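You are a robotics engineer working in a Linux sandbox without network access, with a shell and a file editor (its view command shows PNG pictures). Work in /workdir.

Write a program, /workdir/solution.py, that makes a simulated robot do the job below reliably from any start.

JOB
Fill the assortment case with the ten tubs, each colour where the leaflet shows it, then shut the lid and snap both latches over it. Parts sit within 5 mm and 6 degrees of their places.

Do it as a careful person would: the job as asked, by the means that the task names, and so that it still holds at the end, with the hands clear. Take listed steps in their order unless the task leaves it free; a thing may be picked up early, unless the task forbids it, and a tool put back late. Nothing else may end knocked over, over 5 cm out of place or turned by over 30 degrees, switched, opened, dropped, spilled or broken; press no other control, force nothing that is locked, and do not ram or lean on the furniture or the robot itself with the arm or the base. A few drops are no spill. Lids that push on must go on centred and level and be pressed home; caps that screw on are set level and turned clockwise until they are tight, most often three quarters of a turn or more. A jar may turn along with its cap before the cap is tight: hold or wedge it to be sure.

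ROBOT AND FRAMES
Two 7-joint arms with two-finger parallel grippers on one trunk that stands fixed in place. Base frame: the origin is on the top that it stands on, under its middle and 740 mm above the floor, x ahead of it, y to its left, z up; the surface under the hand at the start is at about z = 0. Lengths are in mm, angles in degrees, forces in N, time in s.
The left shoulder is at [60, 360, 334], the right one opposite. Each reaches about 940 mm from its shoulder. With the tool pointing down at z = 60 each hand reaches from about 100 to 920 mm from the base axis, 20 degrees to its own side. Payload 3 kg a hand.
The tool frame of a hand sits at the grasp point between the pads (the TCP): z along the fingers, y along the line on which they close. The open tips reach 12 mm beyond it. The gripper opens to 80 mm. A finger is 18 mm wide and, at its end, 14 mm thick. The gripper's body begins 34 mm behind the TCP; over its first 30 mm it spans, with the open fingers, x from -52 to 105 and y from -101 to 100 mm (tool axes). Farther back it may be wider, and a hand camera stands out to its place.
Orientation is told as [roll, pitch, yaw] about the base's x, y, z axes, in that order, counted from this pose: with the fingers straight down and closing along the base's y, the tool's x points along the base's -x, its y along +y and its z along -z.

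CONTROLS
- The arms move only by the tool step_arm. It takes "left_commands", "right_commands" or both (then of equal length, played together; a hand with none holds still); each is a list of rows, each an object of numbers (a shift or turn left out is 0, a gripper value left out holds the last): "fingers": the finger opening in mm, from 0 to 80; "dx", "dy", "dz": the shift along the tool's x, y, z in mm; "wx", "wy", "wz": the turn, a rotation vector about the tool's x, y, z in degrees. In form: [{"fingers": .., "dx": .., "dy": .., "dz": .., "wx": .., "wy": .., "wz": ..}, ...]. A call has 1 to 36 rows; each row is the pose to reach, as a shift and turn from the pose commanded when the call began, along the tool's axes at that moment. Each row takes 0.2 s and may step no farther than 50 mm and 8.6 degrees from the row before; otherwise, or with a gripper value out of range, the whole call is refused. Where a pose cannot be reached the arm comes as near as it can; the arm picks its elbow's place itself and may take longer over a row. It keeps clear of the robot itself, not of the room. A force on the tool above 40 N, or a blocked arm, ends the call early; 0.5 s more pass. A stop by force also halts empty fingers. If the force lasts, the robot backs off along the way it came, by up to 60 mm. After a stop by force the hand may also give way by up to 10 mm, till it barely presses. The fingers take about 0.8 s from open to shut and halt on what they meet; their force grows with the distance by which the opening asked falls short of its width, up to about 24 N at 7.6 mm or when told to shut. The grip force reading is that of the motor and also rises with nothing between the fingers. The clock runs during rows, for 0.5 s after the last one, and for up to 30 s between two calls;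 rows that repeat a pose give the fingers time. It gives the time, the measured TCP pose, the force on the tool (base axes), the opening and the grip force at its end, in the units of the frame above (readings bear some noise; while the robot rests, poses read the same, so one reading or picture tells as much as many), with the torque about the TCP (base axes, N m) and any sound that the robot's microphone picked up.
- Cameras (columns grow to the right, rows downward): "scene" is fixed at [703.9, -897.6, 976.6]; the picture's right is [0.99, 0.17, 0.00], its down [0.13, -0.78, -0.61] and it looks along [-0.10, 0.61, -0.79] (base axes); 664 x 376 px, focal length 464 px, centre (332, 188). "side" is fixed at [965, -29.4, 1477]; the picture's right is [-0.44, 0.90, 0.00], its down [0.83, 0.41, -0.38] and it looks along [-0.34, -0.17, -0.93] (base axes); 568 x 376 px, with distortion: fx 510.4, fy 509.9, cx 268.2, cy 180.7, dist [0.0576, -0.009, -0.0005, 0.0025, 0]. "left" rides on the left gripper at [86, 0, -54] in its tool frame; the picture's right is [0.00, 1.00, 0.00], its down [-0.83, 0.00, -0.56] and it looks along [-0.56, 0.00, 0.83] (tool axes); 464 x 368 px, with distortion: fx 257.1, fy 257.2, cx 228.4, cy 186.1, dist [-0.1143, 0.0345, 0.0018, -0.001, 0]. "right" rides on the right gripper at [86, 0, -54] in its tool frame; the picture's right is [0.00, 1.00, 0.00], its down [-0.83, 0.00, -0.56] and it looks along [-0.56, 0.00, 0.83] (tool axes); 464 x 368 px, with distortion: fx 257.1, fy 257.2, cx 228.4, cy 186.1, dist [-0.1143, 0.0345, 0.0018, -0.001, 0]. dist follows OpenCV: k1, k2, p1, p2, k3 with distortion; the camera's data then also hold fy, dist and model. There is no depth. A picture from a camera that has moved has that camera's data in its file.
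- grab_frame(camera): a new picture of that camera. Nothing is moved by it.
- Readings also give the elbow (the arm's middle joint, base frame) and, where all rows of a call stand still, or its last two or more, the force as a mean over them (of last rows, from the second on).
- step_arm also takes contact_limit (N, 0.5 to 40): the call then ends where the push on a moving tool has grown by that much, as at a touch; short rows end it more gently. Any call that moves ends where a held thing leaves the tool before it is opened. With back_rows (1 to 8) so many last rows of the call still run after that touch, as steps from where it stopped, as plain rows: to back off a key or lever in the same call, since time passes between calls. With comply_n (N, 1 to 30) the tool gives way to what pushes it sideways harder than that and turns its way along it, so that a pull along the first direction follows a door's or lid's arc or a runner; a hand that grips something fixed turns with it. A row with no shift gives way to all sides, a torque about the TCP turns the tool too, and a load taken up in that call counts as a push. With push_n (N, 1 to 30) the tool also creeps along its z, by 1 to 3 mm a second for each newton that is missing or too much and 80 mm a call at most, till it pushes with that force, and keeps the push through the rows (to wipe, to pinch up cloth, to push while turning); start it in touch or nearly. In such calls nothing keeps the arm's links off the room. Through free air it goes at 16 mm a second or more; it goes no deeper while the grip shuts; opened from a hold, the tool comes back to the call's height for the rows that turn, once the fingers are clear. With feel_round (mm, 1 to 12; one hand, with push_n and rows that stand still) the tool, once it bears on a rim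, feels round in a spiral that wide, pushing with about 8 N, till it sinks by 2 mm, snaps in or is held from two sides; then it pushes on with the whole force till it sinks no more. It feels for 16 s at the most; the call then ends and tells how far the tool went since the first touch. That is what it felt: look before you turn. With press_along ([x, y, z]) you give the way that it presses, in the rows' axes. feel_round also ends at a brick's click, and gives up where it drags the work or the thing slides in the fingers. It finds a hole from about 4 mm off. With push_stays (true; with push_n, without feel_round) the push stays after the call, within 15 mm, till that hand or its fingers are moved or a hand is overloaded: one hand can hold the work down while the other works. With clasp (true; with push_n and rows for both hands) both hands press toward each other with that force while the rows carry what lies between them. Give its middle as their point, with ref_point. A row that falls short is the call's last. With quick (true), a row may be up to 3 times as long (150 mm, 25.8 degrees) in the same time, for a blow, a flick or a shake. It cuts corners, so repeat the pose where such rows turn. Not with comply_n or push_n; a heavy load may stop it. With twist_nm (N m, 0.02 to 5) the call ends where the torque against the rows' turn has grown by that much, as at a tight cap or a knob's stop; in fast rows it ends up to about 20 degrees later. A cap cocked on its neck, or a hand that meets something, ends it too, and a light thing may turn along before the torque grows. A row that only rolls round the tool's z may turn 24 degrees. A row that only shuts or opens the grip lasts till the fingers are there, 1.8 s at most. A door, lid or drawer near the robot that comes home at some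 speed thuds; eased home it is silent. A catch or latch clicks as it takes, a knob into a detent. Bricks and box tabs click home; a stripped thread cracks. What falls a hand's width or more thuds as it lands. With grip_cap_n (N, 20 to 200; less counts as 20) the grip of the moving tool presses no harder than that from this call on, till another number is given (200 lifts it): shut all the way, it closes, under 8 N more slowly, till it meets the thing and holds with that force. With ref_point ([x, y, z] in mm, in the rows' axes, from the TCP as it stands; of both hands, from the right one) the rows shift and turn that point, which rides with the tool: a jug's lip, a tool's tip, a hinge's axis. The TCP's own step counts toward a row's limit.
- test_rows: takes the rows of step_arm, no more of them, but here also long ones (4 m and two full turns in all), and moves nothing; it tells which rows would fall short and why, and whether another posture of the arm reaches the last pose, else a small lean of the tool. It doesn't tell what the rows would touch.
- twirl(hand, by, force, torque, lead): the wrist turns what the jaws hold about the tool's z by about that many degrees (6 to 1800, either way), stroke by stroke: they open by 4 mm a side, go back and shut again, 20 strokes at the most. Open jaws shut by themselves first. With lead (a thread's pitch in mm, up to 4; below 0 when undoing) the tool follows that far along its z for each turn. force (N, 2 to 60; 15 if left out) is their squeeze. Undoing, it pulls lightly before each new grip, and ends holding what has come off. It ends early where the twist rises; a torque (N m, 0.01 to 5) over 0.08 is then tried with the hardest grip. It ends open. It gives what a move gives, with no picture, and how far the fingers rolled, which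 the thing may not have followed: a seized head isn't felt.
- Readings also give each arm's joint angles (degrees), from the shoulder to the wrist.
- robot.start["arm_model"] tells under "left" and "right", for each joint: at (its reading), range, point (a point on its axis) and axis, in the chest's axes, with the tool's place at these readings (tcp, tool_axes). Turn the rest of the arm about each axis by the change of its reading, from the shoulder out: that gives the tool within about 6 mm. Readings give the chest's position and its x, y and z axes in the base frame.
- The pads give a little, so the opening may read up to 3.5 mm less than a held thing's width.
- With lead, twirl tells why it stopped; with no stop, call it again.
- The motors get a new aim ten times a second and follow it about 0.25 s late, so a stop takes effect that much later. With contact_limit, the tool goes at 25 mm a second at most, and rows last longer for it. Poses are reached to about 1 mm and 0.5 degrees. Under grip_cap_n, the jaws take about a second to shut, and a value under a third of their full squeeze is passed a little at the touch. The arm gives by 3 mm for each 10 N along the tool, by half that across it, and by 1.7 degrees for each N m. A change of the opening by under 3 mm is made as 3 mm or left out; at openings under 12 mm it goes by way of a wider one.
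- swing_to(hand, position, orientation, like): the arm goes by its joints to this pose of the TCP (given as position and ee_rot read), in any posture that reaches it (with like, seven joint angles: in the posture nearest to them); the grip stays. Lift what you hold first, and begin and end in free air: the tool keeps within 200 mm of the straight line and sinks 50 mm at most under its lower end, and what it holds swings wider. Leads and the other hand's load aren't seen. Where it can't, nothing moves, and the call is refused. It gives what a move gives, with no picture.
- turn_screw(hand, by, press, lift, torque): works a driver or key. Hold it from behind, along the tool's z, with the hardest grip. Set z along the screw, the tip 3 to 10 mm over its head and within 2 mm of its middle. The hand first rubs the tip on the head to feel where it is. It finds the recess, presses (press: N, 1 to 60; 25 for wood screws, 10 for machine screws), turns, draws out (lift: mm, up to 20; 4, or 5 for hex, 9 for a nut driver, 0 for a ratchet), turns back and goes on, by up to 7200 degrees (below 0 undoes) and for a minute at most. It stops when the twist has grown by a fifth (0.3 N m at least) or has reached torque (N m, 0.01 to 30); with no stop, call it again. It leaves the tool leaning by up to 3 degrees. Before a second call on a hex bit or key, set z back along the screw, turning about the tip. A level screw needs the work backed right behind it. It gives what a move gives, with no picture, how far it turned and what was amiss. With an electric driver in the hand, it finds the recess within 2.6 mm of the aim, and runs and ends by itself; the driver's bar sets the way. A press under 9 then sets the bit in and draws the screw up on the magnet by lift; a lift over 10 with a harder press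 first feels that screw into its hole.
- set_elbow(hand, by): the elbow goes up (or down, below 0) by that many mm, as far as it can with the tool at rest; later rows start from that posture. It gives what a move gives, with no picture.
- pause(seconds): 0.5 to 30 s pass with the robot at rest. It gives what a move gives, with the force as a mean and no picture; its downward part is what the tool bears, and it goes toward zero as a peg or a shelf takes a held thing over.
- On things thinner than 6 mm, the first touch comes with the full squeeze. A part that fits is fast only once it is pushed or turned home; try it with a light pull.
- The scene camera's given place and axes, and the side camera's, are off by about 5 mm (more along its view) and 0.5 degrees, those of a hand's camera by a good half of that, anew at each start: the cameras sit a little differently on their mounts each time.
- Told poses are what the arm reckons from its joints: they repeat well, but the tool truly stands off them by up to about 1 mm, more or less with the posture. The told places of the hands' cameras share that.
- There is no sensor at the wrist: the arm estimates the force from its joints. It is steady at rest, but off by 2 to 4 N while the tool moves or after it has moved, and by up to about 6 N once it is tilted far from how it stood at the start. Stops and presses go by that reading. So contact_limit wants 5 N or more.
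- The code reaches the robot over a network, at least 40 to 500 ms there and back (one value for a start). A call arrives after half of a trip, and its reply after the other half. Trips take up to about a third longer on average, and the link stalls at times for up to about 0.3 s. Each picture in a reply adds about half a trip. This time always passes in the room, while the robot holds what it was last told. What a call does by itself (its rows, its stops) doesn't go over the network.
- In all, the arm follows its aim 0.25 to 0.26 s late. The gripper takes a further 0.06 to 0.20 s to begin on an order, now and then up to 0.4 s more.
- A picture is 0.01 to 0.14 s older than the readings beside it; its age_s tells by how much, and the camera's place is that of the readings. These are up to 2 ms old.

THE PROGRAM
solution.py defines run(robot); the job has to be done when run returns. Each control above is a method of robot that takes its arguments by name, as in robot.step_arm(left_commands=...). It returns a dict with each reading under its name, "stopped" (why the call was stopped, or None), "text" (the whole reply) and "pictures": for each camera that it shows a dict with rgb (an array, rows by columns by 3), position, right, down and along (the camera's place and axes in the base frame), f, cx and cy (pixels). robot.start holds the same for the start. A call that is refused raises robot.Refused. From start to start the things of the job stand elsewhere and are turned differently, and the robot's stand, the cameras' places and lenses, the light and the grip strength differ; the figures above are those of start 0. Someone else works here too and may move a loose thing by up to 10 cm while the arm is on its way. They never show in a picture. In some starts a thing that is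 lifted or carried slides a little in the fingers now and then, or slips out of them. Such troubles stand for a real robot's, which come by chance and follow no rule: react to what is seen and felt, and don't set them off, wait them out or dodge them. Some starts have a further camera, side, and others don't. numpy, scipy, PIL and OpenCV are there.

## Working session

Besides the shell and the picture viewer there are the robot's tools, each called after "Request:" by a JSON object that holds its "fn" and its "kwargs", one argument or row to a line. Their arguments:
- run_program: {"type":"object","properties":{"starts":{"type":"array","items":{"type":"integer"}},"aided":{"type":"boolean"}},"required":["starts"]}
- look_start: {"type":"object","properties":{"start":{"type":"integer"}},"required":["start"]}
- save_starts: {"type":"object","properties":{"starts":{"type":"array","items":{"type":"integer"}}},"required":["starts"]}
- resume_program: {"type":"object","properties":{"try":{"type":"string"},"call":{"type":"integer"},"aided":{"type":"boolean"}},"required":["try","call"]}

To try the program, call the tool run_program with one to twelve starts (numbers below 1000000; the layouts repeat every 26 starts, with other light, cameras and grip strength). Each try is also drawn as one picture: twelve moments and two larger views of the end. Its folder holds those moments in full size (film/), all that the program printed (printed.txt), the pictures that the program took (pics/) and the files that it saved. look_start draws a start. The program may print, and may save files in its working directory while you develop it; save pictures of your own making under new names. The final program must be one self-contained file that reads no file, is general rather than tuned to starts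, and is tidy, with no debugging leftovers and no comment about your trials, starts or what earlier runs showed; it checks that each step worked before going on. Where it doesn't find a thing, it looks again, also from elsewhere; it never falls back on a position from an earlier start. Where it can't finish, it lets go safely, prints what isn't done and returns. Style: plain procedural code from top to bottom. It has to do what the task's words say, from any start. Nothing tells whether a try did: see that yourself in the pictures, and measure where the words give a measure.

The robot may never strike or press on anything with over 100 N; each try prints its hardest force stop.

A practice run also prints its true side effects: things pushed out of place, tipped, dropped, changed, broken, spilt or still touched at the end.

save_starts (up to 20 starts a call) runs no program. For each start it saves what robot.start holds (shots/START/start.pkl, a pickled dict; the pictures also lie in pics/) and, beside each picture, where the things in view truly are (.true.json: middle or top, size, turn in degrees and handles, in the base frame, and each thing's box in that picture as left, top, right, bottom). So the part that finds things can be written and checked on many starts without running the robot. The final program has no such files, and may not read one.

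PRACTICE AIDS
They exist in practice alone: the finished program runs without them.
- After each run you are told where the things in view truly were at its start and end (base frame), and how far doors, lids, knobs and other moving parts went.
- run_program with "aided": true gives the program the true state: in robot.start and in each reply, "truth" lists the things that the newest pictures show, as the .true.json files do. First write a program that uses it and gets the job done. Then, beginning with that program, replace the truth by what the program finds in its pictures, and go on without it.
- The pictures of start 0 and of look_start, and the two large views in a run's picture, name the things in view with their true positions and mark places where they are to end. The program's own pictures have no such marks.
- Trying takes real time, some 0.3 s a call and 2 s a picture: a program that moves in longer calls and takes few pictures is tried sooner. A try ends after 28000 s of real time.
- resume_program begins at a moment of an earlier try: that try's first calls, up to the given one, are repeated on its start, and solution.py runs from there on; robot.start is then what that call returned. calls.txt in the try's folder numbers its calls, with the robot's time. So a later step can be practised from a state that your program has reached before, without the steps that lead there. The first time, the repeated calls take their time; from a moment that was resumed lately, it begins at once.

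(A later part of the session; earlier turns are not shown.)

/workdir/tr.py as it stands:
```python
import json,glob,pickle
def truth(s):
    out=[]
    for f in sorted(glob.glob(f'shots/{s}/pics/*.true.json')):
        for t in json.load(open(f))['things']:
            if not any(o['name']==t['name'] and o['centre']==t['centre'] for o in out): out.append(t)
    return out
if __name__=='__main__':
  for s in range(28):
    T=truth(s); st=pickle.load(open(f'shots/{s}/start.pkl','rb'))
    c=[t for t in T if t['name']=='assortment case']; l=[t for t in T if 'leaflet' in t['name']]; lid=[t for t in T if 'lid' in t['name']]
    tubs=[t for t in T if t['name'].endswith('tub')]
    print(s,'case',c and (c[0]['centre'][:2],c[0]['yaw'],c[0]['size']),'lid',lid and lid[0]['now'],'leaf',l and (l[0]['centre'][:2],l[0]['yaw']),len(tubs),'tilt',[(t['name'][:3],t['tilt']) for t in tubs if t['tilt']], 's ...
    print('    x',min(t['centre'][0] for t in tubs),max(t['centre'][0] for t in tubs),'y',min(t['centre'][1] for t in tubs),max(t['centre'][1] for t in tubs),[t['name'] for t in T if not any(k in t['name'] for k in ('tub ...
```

```bash
cd /workdir && cat src/d_vision.py src/e_find.py
```

```text
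# ---------------------------------------------------------------- pictures

LINEAR = ((np.arange(256) / 255) ** 2.2).astype(np.float32)
WOOD = np.array([1.6, 1.0, 0.5], np.float32)


def told_pose(raw):
    pose = frame(raw["position"])
    pose[:3, :3] = np.transpose([raw["right"], raw["down"], raw["along"]])
    return pose


def prepare(raw, hand, width):
    """A picture in linear light, balanced on the table's wood, with the fingers masked out."""
    light = LINEAR[raw["rgb"]]
    red, green, blue = light[::3, ::3].reshape(-1, 3).T
    woody = (red > 1.15 * green) & (red < 2.1 * green) & (blue < 0.8 * green) & (blue > 0.3 * green)
    if woody.mean() > 0.08 or hand not in S["wood"]:
        wood = light[::3, ::3].reshape(-1, 3)[woody]
        S["wood"][hand] = np.median(wood[wood[:, 1] > 0.8 * np.median(wood[:, 1])], 0) if len(wood) else WOOD / 3
    told = told_pose(raw)
    pic = dict(hand=hand, told=told, tool=told @ inverse(S["mount"][hand]), light=light * (WOOD / S["wood"][hand]), maps={},
               focal=np.array([raw["f"], raw.get("fy", raw["f"])]), centre=np.array([raw["cx"], raw["cy"]]),
               dist=raw.get("dist", np.zeros(5)), clear=np.pad(np.ones(np.subtract(light.shape[:2], 6), np.float32), 3))
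    pic["clear"] = blanked(pic["clear"], pic, apply(pic["tool"], finger_solids(width)), grow=7)
    return pic


def snap(hand):
    return prepare(S["robot"].grab_frame(camera=hand)["pictures"][hand], hand, opening(hand))


def camera(pic):
    return pic["told"] @ S["eye"][pic["hand"]]


def project(pic, points):
    local = apply(inverse(camera(pic)), points)
    x, y = np.moveaxis(local[..., :2] / np.maximum(local[..., 2:], 1), -1, 0)
    k1, k2, p1, p2, k3 = pic["dist"]
    r2 = np.minimum(x * x + y * y, 2)
    gain = 1 + r2 * (k1 + r2 * (k2 + r2 * k3))
    bent = [x * gain + 2 * p1 * x * y + p2 * (r2 + 2 * x * x), y * gain + 2 * p2 * x * y + p1 * (r2 + 2 * y * y)]
    return np.clip(np.stack(bent, -1) * pic["focal"] + pic["centre"], -3000, 3000)


def sample(image, pixels):
    flat = np.resize(pixels.astype(np.float32).reshape(-1, 2), (pixels.size // 2048 + 1, 1024, 2))
    values = cv2.remap(image, flat, None, cv2.INTER_LINEAR)
    return values.reshape(-1, *image.shape[2:])[:pixels.size // 2].reshape(pixels.shape[:-1] + image.shape[2:])


def blanked(image, pic, solids, grow=2):
    """A copy of an image with the outlines of solids blanked."""
    image = image.copy()
    for solid in solids:
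        first, second = solid[EDGES[:, 0]], solid[EDGES[:, 1]]
        points = (first + np.linspace(0, 1, 7)[:, None, None] * (second - first)).reshape(-1, 3)
        points = points[apply(inverse(camera(pic)), points)[:, 2] > 15]
        if len(points):
            hull = cv2.convexHull(np.round(project(pic, points)).astype(np.int32))
            cv2.fillConvexPoly(image, hull, 0)
            cv2.polylines(image, [hull], True, 0, 2 * grow + 1)
    return image


def masked(pic, solids):
    """The picture without the parts that these solids hide."""
    return dict(pic, clear=blanked(pic["clear"], pic, solids, grow=3))


def likeness(pic, colour):
    """For each pixel, from 0 to 1, how much it looks like a colour of tub, like wood, or like anything but wood."""
    if colour not in pic["maps"]:
        red, green, blue = cv2.split(cv2.GaussianBlur(pic["light"], (0, 0), 0.6) + 0.004)
        most, least = np.maximum(np.maximum(red, green), blue), np.minimum(np.minimum(red, green), blue)
        strength = 1 - least / most
        hue = (green - blue) / np.maximum(red - blue, 1e-3)
        warm = ramp(red / most, 0.85, 1)
        if colour == "red":
            like = warm * ramp(strength, 0.4, 0.6) * ramp(hue, 0.16, 0.09) * ramp(hue, -0.3, -0.15)
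        elif colour == "orange":
            like = warm * ramp(strength - 0.6 * np.clip(hue - 0.2, 0, 1), 0.74, 0.84) * ramp(hue, 0.08, 0.13) * ramp(hue, 0.35, 0.27)
        elif colour == "yellow":
            like = warm * ramp(strength + 0.6 * np.clip(hue - 0.48, 0, 0.2), 0.79, 0.89) * ramp(hue, 0.27, 0.35)
        elif colour == "green":
            like = ramp(green / np.maximum(red, blue), 1.2, 1.7)
        elif colour == "blue":
            like = ramp(blue / np.maximum(red, green), 1.3, 1.8)
        elif colour == "white":
            brightest = cv2.dilate(cv2.medianBlur(least, 5), np.ones((19, 19)))
            like = ramp(strength, 0.6, 0.4) * ramp(least, 0.25, 0.55) * ramp(least / brightest, 0.4, 0.75)
        elif colour == "wood":
            like = warm * ramp(strength, 0.42, 0.58) * ramp(strength, 0.92, 0.85) * ramp(hue, 0.15, 0.25) * ramp(hue, 0.75, 0.62)
        else:
            like = 1 - likeness(pic, "wood")
        pic["maps"][colour] = like.astype(np.float32)
    return pic["maps"][colour]


def facing(shape, poses, pic, colour):
    """Which faces show their colour to the camera. White shows only on faces that look up into the light."""
    eyes = np.einsum("nji,nj->ni", poses[:, :3, :3], camera(pic)[:3, 3] - poses[:, :3, 3])
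    shown = eyes @ shape["normals"].T > shape["levels"]
    if colour == "white":
        shown &= poses[:, 2, :3] @ shape["normals"].T > 0.6
    return np.c_[shown, np.zeros(len(poses))]


def contrast(shape, poses, pic, colour, image, width):
    """For many poses: how far the colour lies just inside the outline and not outside, and how much outline shows."""
    first, second, left, right = shape["edges"].T
    shown = facing(shape, poses, pic, colour)
    corners = project(pic, shape["corners"] @ poses[:, :3, :3].transpose(0, 2, 1) + poses[:, None, :3, 3])
    along = corners[:, second] - corners[:, first]
    length = np.linalg.norm(along, axis=-1) + 1e-6
    side = shown[:, left] - shown[:, right]
    inward = (along[..., ::-1] * [1, -1] * (width * side / length)[..., None])[:, :, None]
    pixels = corners[:, first, None] + along[:, :, None] * np.linspace(0.12, 0.88, 5)[:, None]
    weight = sample(pic["clear"], pixels) * (length * abs(side))[..., None] / 5
    step = sample(image, pixels + inward) - sample(image, pixels - 1.4 * inward)
    return (step * weight).sum((1, 2)), weight.sum((1, 2)), (length * abs(side)).sum(1)


def sharpness(shape, poses, pic):
    """For many poses: how far the picture has edges, of whatever colours, where the solid's edges would show."""
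    first, second, left, right = shape["edges"].T
    shown, corners = facing(shape, poses, pic, None), shape["corners"]
    points = corners[first, None] + (corners[second] - corners[first])[:, None] * np.linspace(0.1, 0.9, 6)[:, None]
    pixels = project(pic, points.reshape(-1, 3) @ poses[:, :3, :3].transpose(0, 2, 1) + poses[:, None, :3, 3])
    pixels = pixels.reshape(len(poses), *points.shape[:2], 2)
    along = pixels[:, :, -1] - pixels[:, :, 0]
    length = np.linalg.norm(along, axis=-1) + 1e-6
    across = (along[..., ::-1] * [2, -2] / length[..., None])[:, :, None]
    clear, tone = sample(pic["clear"], pixels), np.log(cv2.GaussianBlur(pic["light"], (0, 0), 0.8) + 0.03)
    steps = (sample(tone, pixels + across) - sample(tone, pixels - across)) * clear[..., None]
    step = np.linalg.norm(steps.sum(2), axis=-1) / (clear.sum(2) + 1e-6)
    return (clear.mean(2) * length * np.maximum(shown[:, left], shown[:, right]) * (step / (step + 0.3) - 0.4)).sum(1)


def pixels_per_mm(pic, place):
    return pic["focal"][0] / max(apply(inverse(camera(pic)), place)[2], 50)


def fitness(shape, poses, pic, colour, image, width):
    """For many poses: the length of outline that the picture bears out, less a share of all that should show."""
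    scale = pixels_per_mm(pic, poses[0, :3, 3])
    total, seen, _ = contrast(shape, poses, pic, colour, image, max(width * scale, 1.7))
    return (total - 0.25 * seen) / scale


def quality(shape, pose, pics, colour, share=0.5):
    """The outline's contrast, up to 1, in the best two pictures that show that share of it; nan if none does."""
    found = []
    for pic in pics:
        width = max(2 * pixels_per_mm(pic, pose[:3, 3]), 1.7)
        total, seen, whole = contrast(shape, pose[None], pic, colour, likeness(pic, colour), width)
        if seen[0] > share * whole[0]:
            found.append(total[0] / seen[0])
    return np.mean(sorted(found)[-2:]) if found else np.nan


def climb(shape, poses, pics, colour, images, blurs, shake, keep):
    """Shakes many poses about, keeps what fits the pictures better, and drops the worst from round to round."""
    rng = np.random.default_rng(len(poses))
    for blur, count in zip(blurs, keep):
        soft = [cv2.GaussianBlur(image, (0, 0), 0.5 * blur * pixels_per_mm(pic, poses[0, :3, 3]))
                for pic, image in zip(pics, images)]
        tries = int(np.clip(300 / len(poses), 1, 60))
        for _ in range(1 if tries == 1 else 3):
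            noise = rng.normal(size=(len(poses), tries, 6)) * shake * blur * rng.uniform(0.1, 1, (len(poses), tries, 1))
            noise[:, 0] = 0
            noise, trial = noise.reshape(-1, 6), np.repeat(poses, tries, 0)
            trial[:, :3, :3] = Rotation.from_rotvec(noise[:, 3:], degrees=True).as_matrix() @ trial[:, :3, :3]
            trial[:, :3, 3] += noise[:, :3]
            score = sum(fitness(shape, trial, pic, colour, image, blur) for pic, image in zip(pics, soft))
            best = score.reshape(-1, tries).argmax(1) + np.arange(len(poses)) * tries
            poses, score = trial[best], score[best]
        poses = poses[np.argsort(-score)[:count]]
    return poses


def edge_marks(shape, pose, pic, colour, reach):
    """Points on a solid's outline, how a shift of each moves it outward in the picture, and how far off the edge is.

    Without a colour, all edges that face the camera count, and any sharp change in the picture.
    """
    shown = facing(shape, pose[None], pic, colour)[0]
    corners = apply(pose, shape["corners"])
    points, ways = [np.zeros((0, 3))], [np.zeros((0, 3))]
    for first, second, left, right in shape["edges"]:
        if shown[left] != shown[right] or shown[left] and not colour:
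            along = corners[second] - corners[first]
            length = np.linalg.norm(along)
            points.append(corners[first] + np.linspace(3, length - 3, int(length / 2.5))[:, None] * along / length)
            ways.append(np.tile(along if shown[left] else -along, (len(points[-1]), 1)))
    points, ways = np.vstack(points), np.vstack(ways)
    pixels = project(pic, points)
    slope = np.stack([project(pic, points + 0.1 * axis) - pixels for axis in np.eye(3)], -1) / 0.1
    outward = np.einsum("nij,nj->ni", slope, ways)[:, ::-1] * [-1, 1]
    outward /= np.linalg.norm(outward, axis=1, keepdims=True) + 1e-9
    steps = np.arange(-reach - 3, reach + 3.1, 0.5)
    lines = pixels[:, None] + outward[:, None] * steps[:, None]
    change = np.linalg.norm(gaussian_filter1d(sample(pic["light"], lines), 1.6, axis=1, order=1), axis=-1)
    if colour:
        like = sample(likeness(pic, colour), lines)
        drop = ramp(np.roll(like, 5, 1) - np.roll(like, -5, 1), 0, 1)
    else:
        drop = ramp(change / np.linalg.norm(sample(pic["light"], pixels) + 0.03, axis=-1)[:, None], 0, 0.04)
    peak = (change >= np.roll(change, 1, 1)) & (change > np.roll(change, -1, 1)) & (abs(steps) <= reach)
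    merit = peak * np.sqrt(change) * drop * (1 - 0.5 * (steps / reach) ** 2) * sample(pic["clear"], lines)
    rows, at = np.arange(len(points)), np.clip(merit.argmax(1), 1, len(steps) - 2)
    before, top, after = (change[rows, at + k] for k in (-1, 0, 1))
    offset = steps[at] + 0.25 * (before - after) / np.minimum(before - 2 * top + after, -1e-9)
    weight = np.where(merit[rows, at] > 0, ramp(drop[rows, at], 0.15, 0.6), 0)
    good = weight > 0
    return points[good], np.einsum("ni,nij->nj", outward, slope)[good], offset[good], weight[good]


def motion_rows(points, pull, pose):
    """How edge points move in the picture with a shift (mm) and a turn (degrees) of a pose about its own axes."""
    return np.c_[pull @ pose[:3, :3], np.radians(np.cross(points - pose[:3, 3], pull) @ pose[:3, :3])]


def refine(things, reaches, calibrate=None):
    """Lays the outlines of things on the pictures' edges. Gives each one's pose and its doubt in its own axes.

    A thing is (outline, colour, pose, how far it may move, pictures).
    With calibrate, the mounting of that hand's camera is solved for as well.
    """
    poses = [thing[2] for thing in things]
    spread = np.concatenate([thing[3] for thing in things] + [[2.5] * 3 + [0.25] * 3 if calibrate else [1e-4] * 6])
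    stiffness, moved = np.diag(1 / spread ** 2), np.zeros(len(spread))
    for reach in reaches:
        rows, offsets, weights = [], [], []
        for n, (shape, colour, _, _, pics) in enumerate(things):
            for pic in pics:
                points, pull, offset, weight = edge_marks(shape, poses[n], pic, colour, reach)
                rows.append(np.zeros((len(points), len(spread))))
                rows[-1][:, 6 * n:6 * n + 6] = motion_rows(points, pull, poses[n])
                rows[-1][:, -6:] = -motion_rows(points, pull, camera(pic))
                offsets.append(offset)
                weights.append(weight)
        rows, offsets, weights = np.vstack(rows), np.concatenate(offsets), np.concatenate(weights)
        step = np.zeros(len(spread))
        for softness in np.geomspace(reach, reach / 4, 5):
            trust = weights / (1 + ((offsets - rows @ step) / softness) ** 2)
            normal = rows.T @ (rows * trust[:, None]) + stiffness
            step = np.linalg.solve(normal, rows.T @ (trust * offsets) - stiffness @ moved)
        moved += step
        poses = [pose @ frame(part[:3], part[3:]) for pose, part in zip(poses, step.reshape(-1, 6))]
        if calibrate:
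            S["eye"][calibrate] = S["eye"][calibrate] @ frame(step[-6:-3], step[-3:])
    return list(zip(poses, np.sqrt(np.diag(np.linalg.inv(normal))).reshape(-1, 6)))


# ---------------------------------------------------------------- finding things in pictures

TABLE, TABLE_MIDDLE = ((200, 800), (-850, 450)), ((250, 750), (-720, 400))
FLAT = (20, 20, 0.01, 0.01, 0.01, 10)
LOOSE = (5, 5, 5, 8, 8, 8)
SLIDE = np.array([1, 1, 0, 0, 0, 0.6])
TUMBLE = np.array([1, 1, 0.7, 1.3, 1.3, 2])
SLIPS = 1.5 * np.array(list(itertools.product(range(-8, 9), range(-6, 9), range(-16, 17, 2))))  # along x and z, about y


def grid_over(area, step, height):
    x, y = np.meshgrid(np.arange(*area[0], step), np.arange(*area[1], step))
    return np.stack([x, y, np.full(x.shape, height)], -1).astype(float)


def area_round(pose, radius):
    return [(value - radius, value + radius) for value in pose[:2, 3]]


def mean_over_views(pics, images, points, doubt=0.0):
    """The mean of the images at these points, over the pictures that show them."""
    total, count = 0, doubt + 1e-6
    for pic, image in zip(pics, images):
        pixels = project(pic, points)
        seen = sample(pic["clear"], pixels)
        total, count = total + seen * sample(image, pixels), count + seen
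    return total / count


def showing(pics, place, most=4):
    """The nearest pictures that show a place."""
    around = place + np.c_[CORNERS * 15, np.zeros(4)]
    pics = [pic for pic in pics if sample(pic["clear"], project(pic, around)).mean() > 0.7]
    return sorted(pics, key=lambda pic: np.linalg.norm(camera(pic)[:3, 3] - place))[:most]


def flat_seeds(places, yaws):
    seeds = np.tile([frame(turn=(0, 0, yaw)) for yaw in yaws], (len(places), 1, 1))
    seeds[:, :3, 3] = np.repeat(places, len(yaws), 0)
    return seeds


def find_case(pics, area):
    """The open case's pose, or None. The yellow latches tell its front from its back."""
    images = [likeness(pic, "solid") for pic in pics]
    places = grid_over(area, 14, 0).reshape(-1, 3)
    places = places[mean_over_views(pics, [cv2.blur(image, (41, 41)) for image in images], places + 25 * UP, 0.2) > 0.6]
    if not len(places):
        return None
    best, found = 0.45, None
    for rough in climb(CASE, flat_seeds(places, range(0, 180, 12)), pics, "solid", images, (12, 10, 6), SLIDE, (40, 15, 6)):
        for turned in (rough, rough @ frame(turn=(0, 0, 180))):
            pose = climb(CASE_FRONT, turned[None], pics, "solid", images, (8, 4, 2), SLIDE, (1, 1, 1))[0]
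            latches = apply(pose, [(x + dx, -78, 42) for x in LATCH_X for dx in (-10, 0, 10)])
            yellow = mean_over_views(pics, [likeness(pic, "yellow") for pic in pics], latches).mean()
            merit = quality(CASE_FRONT, pose, pics, "solid") * (0.5 + yellow)
            if merit > best:
                best, found = merit, pose
    return found


def case_thing(pose, pics):
    """The case as refine takes it, in pictures without what hides its edges."""
    parts = [latch_solid(x, angle) for x, angle in S["latches"].items()] + list(lid_solids(S["lid"])[not S["lid"]:])
    hidden_by = [*apply(pose, parts), *(tub_solid(tub) for tub in S["tubs"])]
    return CASE_FRONT if S["lid"] else SHUT_CASE, "solid", pose, FLAT, [masked(pic, hidden_by) for pic in pics]


def match_tub(colour, pics, images, place):
    """Tries a tub upright, on each side and upside down near a place. Gives the best fit's quality and pose."""
    shape, fits = TUB[colour], []
    for n, rest in enumerate(RESTS):
        seeds = flat_seeds([place], range(0, 360, 15 if n in (1, 2) else 30)) @ rest
        pose = climb(shape, seeds, pics, colour, images, (6, 4, 3, 2), TUMBLE, (8, 4, 3, 1))[0]
        pose = refine([(shape, colour, pose, LOOSE, pics)], (3, 2, 2))[0][0]
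        score = sum(fitness(shape, pose[None], pic, colour, image, 2)[0] for pic, image in zip(pics, images))
        lowest = np.sort(apply(pose, shape["solid"])[:, 2])
        if -8 < lowest[0] < 65:
            unsteady = ramp(lowest[2] - lowest[0], 5, 15) + (pose[2, 2] < -0.5)
            fits.append((score * (1 - 0.05 * unsteady), quality(shape, pose, pics, colour), pose))
            if n == 0 and fits[0][1] > 0.8 and pose[2, 2] > 0.8:
                break
    return max(fits, key=lambda fit: fit[0])[1:] if fits else (0, None)


def colour_images(colour, pics, leave_out=None):
    """Where the pictures show a colour that nothing known accounts for."""
    known = [tub_solid(tub) for tub in S["tubs"] if tub["colour"] == colour and tub is not leave_out]
    known += [apply(seat_pose(slot), TUB[colour]["solid"]) for slot in S["slots"] if slot["filled"] and slot["colour"] == colour]
    if colour == "yellow":
        known += case_solids()[-2:]
    if S["leaflet"] is not None:
        known.append(apply(S["leaflet"], LEAFLET["corners"]))
    return [blanked(likeness(pic, colour), pic, known, grow=1) for pic in pics]


def find_tub(colour, pics, area):
    """The pose of the best-fitting tub of that colour in an area that isn't known yet, or None."""
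    places = grid_over(area, 4, 48 if colour == "white" else 32).reshape(-1, 3)
    blobs = []
    for pic, image in zip(pics, colour_images(colour, pics)):
        rims = cv2.findContours((image > 0.5).astype(np.uint8), cv2.RETR_EXTERNAL, cv2.CHAIN_APPROX_SIMPLE)[0]
        cv2.drawContours(image, rims, -1, 1, -1)
        scale = pic["focal"][0] / camera(pic)[2, 3]
        blobs.append(cv2.GaussianBlur(image, (0, 0), 16 * scale) - cv2.GaussianBlur(image, (0, 0), 45 * scale))
    votes = mean_over_views(pics, blobs, places, 0.3)
    best, found = 0.5, None
    for _ in range(6):
        if votes.max() < 0.12 or best > 0.75:
            break
        place = places[votes.argmax()] * [1, 1, 0] + 28 * UP
        votes[np.linalg.norm((places - place)[:, :2], axis=1) < 35] = 0
        views = showing(pics, place)
        if views:
            merit, pose = match_tub(colour, views, colour_images(colour, views), place)
            if merit > best:
                best, found = merit, pose
    return found


def missing_colours():
    """A colour for each empty pocket for which no tub is known."""
    wanted = [slot["colour"] for slot in S["slots"] if not slot["filled"]]
    for tub in S["tubs"] + [S["held"]] * bool(S["held"]):
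        if tub["colour"] in wanted:
            wanted.remove(tub["colour"])
    return wanted


def find_missing(pics, area, close=False):
    for colour in missing_colours():
        pose = find_tub(colour, pics, area)
        if pose is not None:
            S["tubs"].append(dict(colour=colour, pose=pose, sure=close or pose[2, 2] > 0.95))


def unhidden(pic, place, solids):
    """The picture without those of these solids that stand between the camera and a place."""
    far = 0.85 * apply(inverse(camera(pic)), place)
    sight = apply(camera(pic), np.vstack([rectangle((-1, 1), (-1, 1), 0), rectangle((-20, 20), (-20, 20), 0) + far]))
    return masked(pic, [solid for solid in solids if gap(sight, solid) < 0])


def refit(shape, colour, pose, spread, pics, reaches):
    """One thing's pose laid on the pictures, and how well they bear it out."""
    pose = refine([(shape, colour, pose, spread, pics)], reaches)[0][0]
    return pose, quality(shape, pose, pics, colour)


def find_held(pic, colour, grip):
    """The pose of the held tub, which may have slid or turned between the pads, and how clearly the picture shows it."""
    shape, across, expected = TUB[colour], abs(grip[:3, 1]), pic["tool"] @ inverse(grip)

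    def merit(poses):
        total, seen, _ = contrast(shape, poses, pic, colour, likeness(pic, colour), 4)
        return sharpness(shape, poses, pic) + 0.3 * (total - 0.3 * seen)

    poses = pic["tool"] @ np.array([frame((x, 0, z), (0, turn, 0)) for x, z, turn in SLIPS]) @ inverse(grip)
    likely = poses[np.argsort(np.linalg.norm(SLIPS * [1, 1, 0.5], axis=1) - merit(poses))[:3]]
    spread = np.r_[1.5 - 0.7 * across, 0.7 + 1.3 * across]
    fits = np.array([refine([(shape, None, pose, spread, [pic])], (4, 2, 2))[0][0] for pose in (expected, *likely)])
    merits = merit(fits) + [20, 0, 0, 0]
    return fits[merits.argmax()], merits.max()


def find_leaflet(pics):
    """The leaflet's pose and its plan: each tub's colour and place in the case. None if it can't be read."""
    images = [likeness(pic, "solid") for pic in pics]
    seeds = flat_seeds(grid_over(((150, 550), (-450, 450)), 30, 0).reshape(-1, 3), range(30, 151, 6))
    for rough in climb(LEAFLET, seeds, pics, "solid", images, (18, 14, 8, 4), SLIDE * [1, 1, 1, 1, 1, 0.4], (60, 20, 8, 4)):
        pose = refine([(LEAFLET, "solid", rough, FLAT, pics)], (6, 3, 2))[0][0]
        for pic in pics:
            slots = read_plan(pic, pose)
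            if slots:
                return pose, slots
    return None


def read_plan(pic, leaflet):
    """Reads the twelve cells of the leaflet's view from above. None unless they make two cells of each colour."""
    hues = dict(red=0, orange=22, yellow=47, green=135, blue=218)
    patch = np.c_[np.array(list(itertools.product((-4, 0, 4), (-6, 0, 6)))), np.zeros(9)]
    cells = np.array([(column - 2.5, row) for row in (0.5, -0.5) for column in range(6)])
    places = np.c_[PLAN_MIDDLE + np.vstack([cells, [(-4, 0), (4, 0)]]) * PLAN_CELL, np.zeros(14)]
    pixels = project(pic, apply(leaflet @ SHEET, places[:, None] + patch))
    if sample(pic["clear"], pixels).min() < 1:
        return None
    seen = np.median(sample(pic["light"], pixels), 1)
    seen = cv2.cvtColor((seen[None, :12] / (seen[12:].mean(0) + 1e-6)).clip(0) ** (1 / 2.2), cv2.COLOR_RGB2HSV)[0]
    names = np.array(["white" if strength < 0.25 else min(hues, key=lambda name: abs(wrap(hue - hues[name])))
                      for hue, strength, _ in seen])
    slots = []
    for colour in COLOURS:
        places = cells[names == colour] * POCKET
        if len(places) != 2 or colour in BIG and np.linalg.norm(places[0] - places[1]) > POCKET[0] + 1:
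            return None
        slots += [dict(colour=colour, place=place, filled=False) for place in ([places.mean(0)] if colour in BIG else places)]
    return slots


def find_spots(pics):
    """Places on the table or a board to set a tub down at, each with a measure of how uneven it looks."""
    pics = [masked(pic, [*case_solids(), *(tub_solid(tub) for tub in S["tubs"])]) for pic in pics]
    places = grid_over(TABLE_MIDDLE, 10, 5)
    seen = np.any([sample(pic["clear"], project(pic, places)) > 0.99 for pic in pics], 0)
    near = gaussian_filter(seen * 1.0, 2)
    wood, shade = (gaussian_filter(seen * mean_over_views(pics, images, places), 2) / (near + 1e-6)
                   for images in ([likeness(pic, "wood") for pic in pics], [np.log(pic["light"][..., 0] + 0.05) for pic in pics]))
    sound = minimum_filter(wood * (near > 0.02), 9) > 0.8
    uneven = maximum_filter(shade, 5) - minimum_filter(shade, 5)
    return [(rough, place * [1, 1, 0]) for rough, place, good in
            zip(uneven[::3, ::3].ravel(), places[::3, ::3].reshape(-1, 3), sound[::3, ::3].ravel()) if good]
```

```bash
cd /workdir; cat rl.py; cat lg.py; cat a_.py; ls runs | tail -30
```

```text
import sys,time,glob,pickle,types,os,copy
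for f in sorted(glob.glob('/workdir/src/[a-y]_*.py')): exec(compile(open(f).read(),f,'exec'))
np.set_printoptions(suppress=True,linewidth=200,precision=1)
class Run:
    def __init__(s,name):
        s.dir='/workdir/runs/'+name; d=pickle.load(open(s.dir+'/states.pkl','rb')); s.states=d['states']; s.end=d['end']; s.spots=d['spots']
        fs=sorted((f for f in glob.glob(s.dir+'/pics/*.png') if not os.path.basename(f).startswith('000')),key=lambda f:int(os.path.basename(f).split('_')[0]))
        s.files=dict(zip(s.states,fs))
        if len(fs)!=len(s.states): print('pics',len(fs),'states',len(s.states))
    def use(s,n):
        S.clear(); S.update(copy.deepcopy(s.states[n]['S'])); S['spots']=s.spots
    def pic(s,n):
        st=s.states[n]; raw=dict(st['raw'],rgb=np.ascontiguousarray(cv2.imread(s.files[n])[...,::-1]))
        p=prepare(raw,st['hand'],st['width']); p['n']=n; p['rgb']=raw['rgb']; return p
    def truth(s,n): return s.states[n]['truth']
def case_truth(T):
    c=[t for t in T if t['name']=='assortment case'][0]; return frame([*c['centre'][:2],0],(0,0,c['yaw']))@frame((0,2.7,0))
def draw(pic,items,k=2,dim=True):
    im=(pic['rgb'][...,::-1]*((0.6+0.4*pic['clear'][...,None]) if dim else 1)).astype(np.uint8); im=cv2.resize(im,None,fx=k,fy=k,interpolation=cv2.INTER_CUBIC)
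    for it in items:
        sh,T=it[:2]; col=it[2] if len(it)>2 else (255,0,255)
        vis=facing(sh,T[None],pic,'')[0]; C=apply(T,sh['corners'])
        for a,b,l,r in sh['edges']:
            if vis[l] or vis[r]:
                uv=project(pic,C[a]+np.linspace(0,1,8)[:,None]*(C[b]-C[a])); cv2.polylines(im,[np.round((uv*k+(k-1)/2)*16).astype(np.int32)],False,col,1,cv2.LINE_AA,4)
    return im
def crop(im,pic,place,r,k):
    c=(project(pic,np.array(place))*k).astype(int); im=cv2.copyMakeBorder(im,r,r,r,r,cv2.BORDER_CONSTANT); c=np.clip(c,0,np.array(im.shape[1::-1])-2*r)
    return im[c[1]:c[1]+2*r,c[0]:c[0]+2*r]
def tile(out,ims,cols):
    H=max(i.shape[0] for i in ims);W=max(i.shape[1] for i in ims); m=np.zeros((H*((len(ims)+cols-1)//cols),W*cols,3),np.uint8)
    for n,i in enumerate(ims): m[n//cols*H:n//cols*H+i.shape[0],n%cols*W:n%cols*W+i.shape[1]]=i
    cv2.imwrite(out,m)
import sys,re
def routine(l):
    t=l[12:].strip()
    if t.startswith('refit = '):
        q=float(re.search(r'q(\S+)',t).group(1)); return q>=0.55
    if t.startswith('check_hold = True'): return True
    if t.startswith('feel = left'): return float(t.split()[3])<2
    if t.startswith('locate_case = True'): return True
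    return t.startswith(('take = True','put_in = True','check_seat = True','search = missing []'))
a,b=(int(sys.argv[2]),int(sys.argv[3])) if len(sys.argv)>3 else (0,99999)
full=len(sys.argv)>4
for l in open(f'/workdir/runs/{sys.argv[1]}/log.txt'):
    try: n=int(l[:4])
    except ValueError: print(l.rstrip()[:150]); continue
    if a<=n<=b and (full or not routine(l)): print(re.sub(r'\s+',' ',l.rstrip().replace('stopped in ','').replace(': force changed by as much as was','')) [:165])
from tp import *
import tp
def load(run,lay):
    setup(lay); e=pickle.load(open(f'runs/{run}/states.pkl','rb'))['end']
    for k in ('case','tubs','slots','leaflet','lid'): S[k]=e[k]
for run,lay in (('017_start37',11),('017_start40',14),('017_start45',19)):
    load(run,lay); print(run,S['case'][:2,3],heading(S['case']),S['leaflet'][:2,3],heading(S['leaflet']))
    for x in LATCH_X:
        plans=plan_latch(x); out=[]
        for h,arc,back in plans[:5]:
            o=other_hand(h); q=posture(o,back); load(run,lay); locate_case(nearer_hand(S['case'][:3,3]))
            out.append((h[0],round(reach_cost(o,back)),q[[2,3,5,6]].round().tolist(),take_places(h,arc,back)))
        print(' ',x,len(plans),*out,sep='\n    ')
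012_start2
012_start3
012_start6
012_start8
012_start9
013_start0
013_start21
013_start9
014_start26
014_start28
014_start29
014_start30
014_start31
014_start32
014_start33
014_start34
015_start26
016_start0
017_start35
017_start36
017_start37
017_start38
017_start39
017_start40
017_start41
017_start42
017_start43
017_start44
017_start45
017_start46
```

```bash
cd /workdir && cat tp.py | head -120; python3 a_.py; python3 lg.py 017_start37 | tail -40 | cut -c1-170
```

```text
"""offline test of the real job logic with mocked robot and vision"""
import sys,time,glob,pickle,types,copy
for f in sorted(glob.glob('src/[a-y]_*.py')): exec(compile(open(f).read(),f,'exec'))
np.set_printoptions(suppress=True,linewidth=200,precision=1)
from tr import truth
class Mock:
    class Refused(Exception): pass
    def __init__(s,start): s.start=start; s.calls=0; s.swings=0; s.loaded=0; s.high=0
    def put(s,h,T,q):
        e=Rotation.from_matrix((T@frame(turn=(0,180,0)))[:3,:3]).as_euler('xyz',degrees=True)
        return {h+'_position':T[:3,3].tolist(),h+'_ee_rot':e.tolist(),h+'_joint angles':list(q),'stopped':None}
    def step_arm(s,**k):
        h='left' if 'left_commands' in k else 'right'; T=tool(h); rows=k[h+'_commands']; s.calls+=1; assert len(rows)<=36
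        P=[T@frame([r.get(a,0) for a in('dx','dy','dz')],[r.get(a,0) for a in('wx','wy','wz')]) for r in rows]
        q=joints(h); at=T
        for a,b in zip([T]+P,P):
            d,w=apart(a,b); assert d<=50 and w<=8.6,(d,w)
            n=solve(h,q,b,0)
            if n is None: print('   SHORT',h,q,b[:3,3],sys._getframe(3).f_code.co_name,sys._getframe(4).f_code.co_name); break
            q,at=n,b
        r=s.put(h,at,q)
        if S['held']: s.high=max(s.high,at[2,3])
        if 'fingers' in rows[-1]: r[h+'_width']=max(rows[-1]['fingers'],W['width'] if sys._getframe(3).f_code.co_name=='take' else 0)
        return r
    def test_rows(s,**k): return dict(text='ok')
    def swing_to(s,hand,position,orientation,like): s.swings+=1; s.loaded+=bool(S['held']); T=arm(hand,like)[0]; assert np.linalg.norm(T[:3,3]-position)<3; return s.put(hand,T,like)
W=dict(width=0,loose=[])
def setup(s):
    st=pickle.load(open(f'shots/{s}/start.pkl','rb')); S.clear()
    chest=frame(st['chest position']); chest[:3,:3]=np.transpose(st['chest axes'])
    S.update(robot=Mock(st),now=dict(st),chest=chest,held=None,lid=108,latches={x:65 for x in LATCH_X},hand='right',heard='',missed=[],barred=[],detours=[],case_seen_by=None,tubs=[],slots=[],case=None,leaflet=None)
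    S['shoulder']={h:arm(h,joints(h))[1][1] for h in HANDS}
    for h in HANDS[::-1]: move(h,raised(tool(h),380)); assert park(h)
    try: S.update(pickle.load(open(f'v/w{s}.pkl','rb')))
    except FileNotFoundError:
        c=[t for t in truth(s) if t['name']=='assortment case'][0]; S['case']=frame([*c['centre'][:2],0],(0,0,c['yaw']))@frame((0,2.7,0))
        S['leaflet']=frame((S['case'][0,3]-170,S['case'][1,3]+230,0),(0,0,90))
    for t in S['tubs']: t['sure']=True
    S['spots']=[(r,p) for r,p in S.get('spots',[]) if p[1]>-720]
def snap(hand): return dict(tool=tool(hand))
def unhidden(pic,*a): return pic
def refit(shape,colour,pose,*a): return pose,1
def check_hold(hand,pic): return True
def case_has_moved(pic): return False
def seated(slot,pics): return True,None
def locate_case(hand):
    yaw=lean_and_yaw(tool(hand))[1]; yaws=sorted(heading(S["case"])+np.array([90,-90]),key=lambda o:abs(wrap(o-yaw)))
    S['case_seen_by']=hand; return look_from(hand,[view_pose(apply(S["case"],(0,-20,330)),0,o,20) for o in yaws]+views_round(hand,apply(S["case"],30*UP),350),1)
_let_go=let_go
def let_go(hand):
    if sys._getframe(1).f_code.co_name=='set_down':
        P=tool(hand)@inverse(S['held']['grip']); c=S['held']['colour']; ax=abs(P[2,:3]).argmax(); v=P[:3,ax]*np.sign(P[2,ax]); k=np.cross(v,UP); P[:3,:3]=frame(turn=k/(np.linalg.norm(k)+1e-9)*np.degrees(np.arccos(min(v[2],1))))[:3,:3]@P[:3,:3]; P[2,3]-=apply(P,TUB[c]['solid'])[:,2].min()
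        W['loose'].append(dict(colour=c,pose=P,sure=True)); W['what']=f"spot{P[:2,3].round()}t{turns_left(c,P)}"
    else: W['what']=f"in{held_solid(tool(hand))[:,2].min():.0f}"
    _let_go(hand)
def search_near(place): S['tubs']+=W['loose']; W['loose']=[]
def search(): pass
_move_tub=move_tub
def move_tub(p):
    W.update(width=p['width'],what='FAIL'); R=S['robot']; sw=R.swings,R.loaded; R.high=0; j=_move_tub(p)
    if V or p['cost']>36 or 'in' not in W['what'] or R.loaded>sw[1]: print(f"  {p['tub']['colour'][:3]} {p['hand'][0]} c{p['cost']:.0f} w{p['width']:.0f} {W['what']} sw{R.swings-sw[0]}/{R.loaded-sw[1]} z{R.high:.0f}",end=';')
if __name__=='__main__':
    V=len(sys.argv)>2
    for s in eval(sys.argv[1]):
        t0=time.time(); setup(s); print(s,'yaw%.0f'%heading(S['case']),len(S['tubs']),end=''); r=fill_case(); print('  =>',r,sum(x['filled'] for x in S['slots']),'calls',S['robot'].calls,'sw',S['robot'].swings,'t%.0f'%(time.time()-t0))
017_start37 [ 478.1 -180.9] 84.36166173984996 [349.8  50.5] 89.30216540912042
   SHORT right [-72.6 -40.3  94.9 174.  -46.1 -33.   84.6] [ 379.9 -246.6   76.2] move come_down
   SHORT right [-72.6 -40.3  94.9 174.  -46.1 -33.   84.6] [ 379.9 -246.6   76.2] move come_down
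   SHORT left [  44.8   73.1    1.9   37.5   14.    58.6 -206.6] [ 629.  -267.4  128.1] move draw_back
 
    -75
    4
    ('l', 11, [64.0, 161.0, 34.0, 76.0], False)
    ('l', 10, [70.0, 161.0, 43.0, -59.0], False)
    ('l', 15, [72.0, 164.0, 58.0, 108.0], False)
    ('l', 15, [72.0, 164.0, 58.0, 108.0], False)
 
    75
    3
    ('l', 9, [59.0, 148.0, 31.0, -36.0], False)
    ('r', 9, [59.0, 124.0, 33.0, -71.0], True)
    ('l', 10, [66.0, 147.0, 36.0, -68.0], True)
017_start40 [ 431.5 -232.6] 86.45935031787317 [289.2  71.8] 94.03589060016127
   SHORT left [  48.5   77.     5.9   36.7    8.3   53.7 -198.5] [ 575.5 -312.9   88.1] move draw_back
 
    -75
    5
    ('r', 4, [0.0, 64.0, 69.0, 80.0], False)
    ('r', 4, [0.0, 64.0, 69.0, 80.0], False)
    ('l', 9, [61.0, 167.0, 30.0, 10.0], False)
    ('l', 9, [62.0, 167.0, 30.0, 40.0], False)
    ('l', 9, [61.0, 167.0, 30.0, 10.0], False)
 
    75
    4
    ('l', 10, [66.0, 159.0, 32.0, -37.0], False)
    ('l', 11, [67.0, 159.0, 37.0, 78.0], False)
    ('r', 9, [61.0, 115.0, 57.0, 51.0], True)
    ('r', 9, [59.0, 121.0, 37.0, -62.0], True)
017_start45 [ 484.9 -226.3] -46.66859252993477 [302.8 -12.3] 83.70452849531155
 
    -75
    10
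    ('r', 0, [0.0, 101.0, 47.0, -124.0], True)
    ('r', 0, [0.0, 101.0, 47.0, 56.0], True)
    ('r', 0, [0.0, 104.0, 39.0, -50.0], True)
    ('r', 0, [0.0, 101.0, 47.0, -124.0], True)
    ('r', 2, [0.0, 104.0, 39.0, -170.0], True)
 
    75
    14
    ('r', 9, [0.0, 46.0, 64.0, -99.0], True)
    ('r', 9, [0.0, 45.0, 65.0, -39.0], True)
    ('r', 10, [0.0, 45.0, 65.0, -159.0], True)
    ('r', 9, [0.0, 73.0, 39.0, -122.0], True)
    ('r', 9, [0.0, 73.0, 39.0, 58.0], True)
 433 760s travel = FAILED right [ 478.1 -249.4 281. ] at [ 354.2 -244.4 133. ] [ -45.9 -17.7 70.5 157.8 -153.8 -4.3 7.5]
 433 760s travel = FAILED right [ 546.6 -180.9 281. ] at [ 354.2 -244.4 133. ] [ -45.9 -17.7 70.5 157.8 -153.8 -4.3 7.5]
 433 760s travel = FAILED right [ 443.8 -121.6 281. ] at [ 354.2 -244.4 133. ] [ -45.9 -17.7 70.5 157.8 -153.8 -4.3 7.5]
 433 760s travel = FAILED right [ 429.7 -229.3 281. ] at [ 354.2 -244.4 133. ] [ -45.9 -17.7 70.5 157.8 -153.8 -4.3 7.5]
 433 760s locate_case = False q0.92 case [ 478.1 -180.9] 84.4 err[ 0.9 -0.7] 0.4
 433 760s travel = FAILED right [ 436. -176.7 249.9] at [ 354.2 -244.4 133. ] [ -45.9 -17.7 70.5 157.8 -153.8 -4.3 7.5]
 433 760s travel = FAILED right [ 560. -189. 249.9] at [ 354.2 -244.4 133. ] [ -45.9 -17.7 70.5 157.8 -153.8 -4.3 7.5]
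 433 760s travel = FAILED right [ 409.6 -180.9 281. ] at [ 354.2 -244.4 133. ] [ -45.9 -17.7 70.5 157.8 -153.8 -4.3 7.5]
 433 760s travel = FAILED right [ 478.1 -249.4 281. ] at [ 354.2 -244.4 133. ] [ -45.9 -17.7 70.5 157.8 -153.8 -4.3 7.5]
 433 760s travel = FAILED right [ 546.6 -180.9 281. ] at [ 354.2 -244.4 133. ] [ -45.9 -17.7 70.5 157.8 -153.8 -4.3 7.5]
 433 760s travel = FAILED right [ 443.8 -121.6 281. ] at [ 354.2 -244.4 133. ] [ -45.9 -17.7 70.5 157.8 -153.8 -4.3 7.5]
 433 760s travel = FAILED right [ 429.7 -229.3 281. ] at [ 354.2 -244.4 133. ] [ -45.9 -17.7 70.5 157.8 -153.8 -4.3 7.5]
 433 760s locate_case = False q0.92 case [ 478.1 -180.9] 84.4 err[ 0.9 -0.7] 0.4
 433 760s travel = FAILED right [ 436. -176.7 249.9] at [ 354.2 -244.4 133. ] [ -45.9 -17.7 70.5 157.8 -153.8 -4.3 7.5]
 433 760s travel = FAILED right [ 560. -189. 249.9] at [ 354.2 -244.4 133. ] [ -45.9 -17.7 70.5 157.8 -153.8 -4.3 7.5]
 433 760s travel = FAILED right [ 409.6 -180.9 281. ] at [ 354.2 -244.4 133. ] [ -45.9 -17.7 70.5 157.8 -153.8 -4.3 7.5]
 433 760s travel = FAILED right [ 478.1 -249.4 281. ] at [ 354.2 -244.4 133. ] [ -45.9 -17.7 70.5 157.8 -153.8 -4.3 7.5]
 433 760s travel = FAILED right [ 546.6 -180.9 281. ] at [ 354.2 -244.4 133. ] [ -45.9 -17.7 70.5 157.8 -153.8 -4.3 7.5]
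 433 760s travel = FAILED right [ 443.8 -121.6 281. ] at [ 354.2 -244.4 133. ] [ -45.9 -17.7 70.5 157.8 -153.8 -4.3 7.5]
 433 760s travel = FAILED right [ 429.7 -229.3 281. ] at [ 354.2 -244.4 133. ] [ -45.9 -17.7 70.5 157.8 -153.8 -4.3 7.5]
 433 760s locate_case = False q0.92 case [ 478.1 -180.9] 84.4 err[ 0.9 -0.7] 0.4
 433 760s travel = FAILED right [ 436. -176.7 249.9] at [ 354.2 -244.4 133. ] [ -45.9 -17.7 70.5 157.8 -153.8 -4.3 7.5]
 433 760s travel = FAILED right [ 560. -189. 249.9] at [ 354.2 -244.4 133. ] [ -45.9 -17.7 70.5 157.8 -153.8 -4.3 7.5]
 433 760s travel = FAILED right [ 409.6 -180.9 281. ] at [ 354.2 -244.4 133. ] [ -45.9 -17.7 70.5 157.8 -153.8 -4.3 7.5]
 433 760s travel = FAILED right [ 478.1 -249.4 281. ] at [ 354.2 -244.4 133. ] [ -45.9 -17.7 70.5 157.8 -153.8 -4.3 7.5]
 433 760s travel = FAILED right [ 546.6 -180.9 281. ] at [ 354.2 -244.4 133. ] [ -45.9 -17.7 70.5 157.8 -153.8 -4.3 7.5]
 433 760s travel = FAILED right [ 443.8 -121.6 281. ] at [ 354.2 -244.4 133. ] [ -45.9 -17.7 70.5 157.8 -153.8 -4.3 7.5]
 433 760s travel = FAILED right [ 429.7 -229.3 281. ] at [ 354.2 -244.4 133. ] [ -45.9 -17.7 70.5 157.8 -153.8 -4.3 7.5]
 433 760s locate_case = False q0.92 case [ 478.1 -180.9] 84.4 err[ 0.9 -0.7] 0.4
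 433 760s travel = FAILED right [ 436. -176.7 249.9] at [ 354.2 -244.4 133. ] [ -45.9 -17.7 70.5 157.8 -153.8 -4.3 7.5]
 433 760s travel = FAILED right [ 560. -189. 249.9] at [ 354.2 -244.4 133. ] [ -45.9 -17.7 70.5 157.8 -153.8 -4.3 7.5]
 433 760s travel = FAILED right [ 409.6 -180.9 281. ] at [ 354.2 -244.4 133. ] [ -45.9 -17.7 70.5 157.8 -153.8 -4.3 7.5]
 433 760s travel = FAILED right [ 478.1 -249.4 281. ] at [ 354.2 -244.4 133. ] [ -45.9 -17.7 70.5 157.8 -153.8 -4.3 7.5]
 433 760s travel = FAILED right [ 546.6 -180.9 281. ] at [ 354.2 -244.4 133. ] [ -45.9 -17.7 70.5 157.8 -153.8 -4.3 7.5]
 433 760s travel = FAILED right [ 443.8 -121.6 281. ] at [ 354.2 -244.4 133. ] [ -45.9 -17.7 70.5 157.8 -153.8 -4.3 7.5]
 433 760s travel = FAILED right [ 429.7 -229.3 281. ] at [ 354.2 -244.4 133. ] [ -45.9 -17.7 70.5 157.8 -153.8 -4.3 7.5]
 433 760s locate_case = False q0.92 case [ 478.1 -180.9] 84.4 err[ 0.9 -0.7] 0.4
 433 760s snap_latch = False
 433 760s travel = FAILED right [ 430. -700. 350.] at [ 354.2 -244.4 133. ] [ -45.9 -17.7 70.5 157.8 -153.8 -4.3 7.5]
 433 760s travel = FAILED right [ 430. -700. 350.] at [ 354.2 -244.4 133. ] [ -45.9 -17.7 70.5 157.8 -153.8 -4.3 7.5]
```

```bash
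cd /workdir && ls runs/017_start37 runs/017_start37/film; python3 -c "
import glob,json
from tr import truth
for s in range(26):
    c=[t for t in truth(s) if t['name']=='assortment case'][0]
    print(s,[round(v) for v in c['centre'][:2]],round(c['yaw']),end=' | ')
"
```

```text
runs/017_start37:
calls.txt
film
film.png
log.txt
pics
printed.txt
solution.py
states.pkl

runs/017_start37/film:
00_0s.png
01_38s.png
02_67s.png
03_103s.png
04_146s.png
05_184s.png
06_259s.png
07_320s.png
08_442s.png
09_614s.png
10_682s.png
11_760s.png
0 [470, -158] 88 | 1 [474, -220] 78 | 2 [469, -214] -175 | 3 [520, -212] -36 | 4 [487, -168] 98 | 5 [495, -153] -174 | 6 [490, -175] 90 | 7 [491, -181] 176 | 8 [519, -202] 157 | 9 [450, -218] -68 | 10 [504, -149] 95 | 11 [480, -182] 84 | 12 [490, -174] 90 | 13 [469, -180] 100 | 14 [433, -234] 86 | 15 [506, -167] 15 | 16 [459, -211] 168 | 17 [498, -145] 1 | 18 [494, -174] 91 | 19 [483, -228] -47 | 20 [522, -154] 93 | 21 [490, -175] 90 | 22 [526, -167] 90 | 23 [502, -179] 78 | 24 [430, -271] 91 | 25 [484, -177] 86 | 
```

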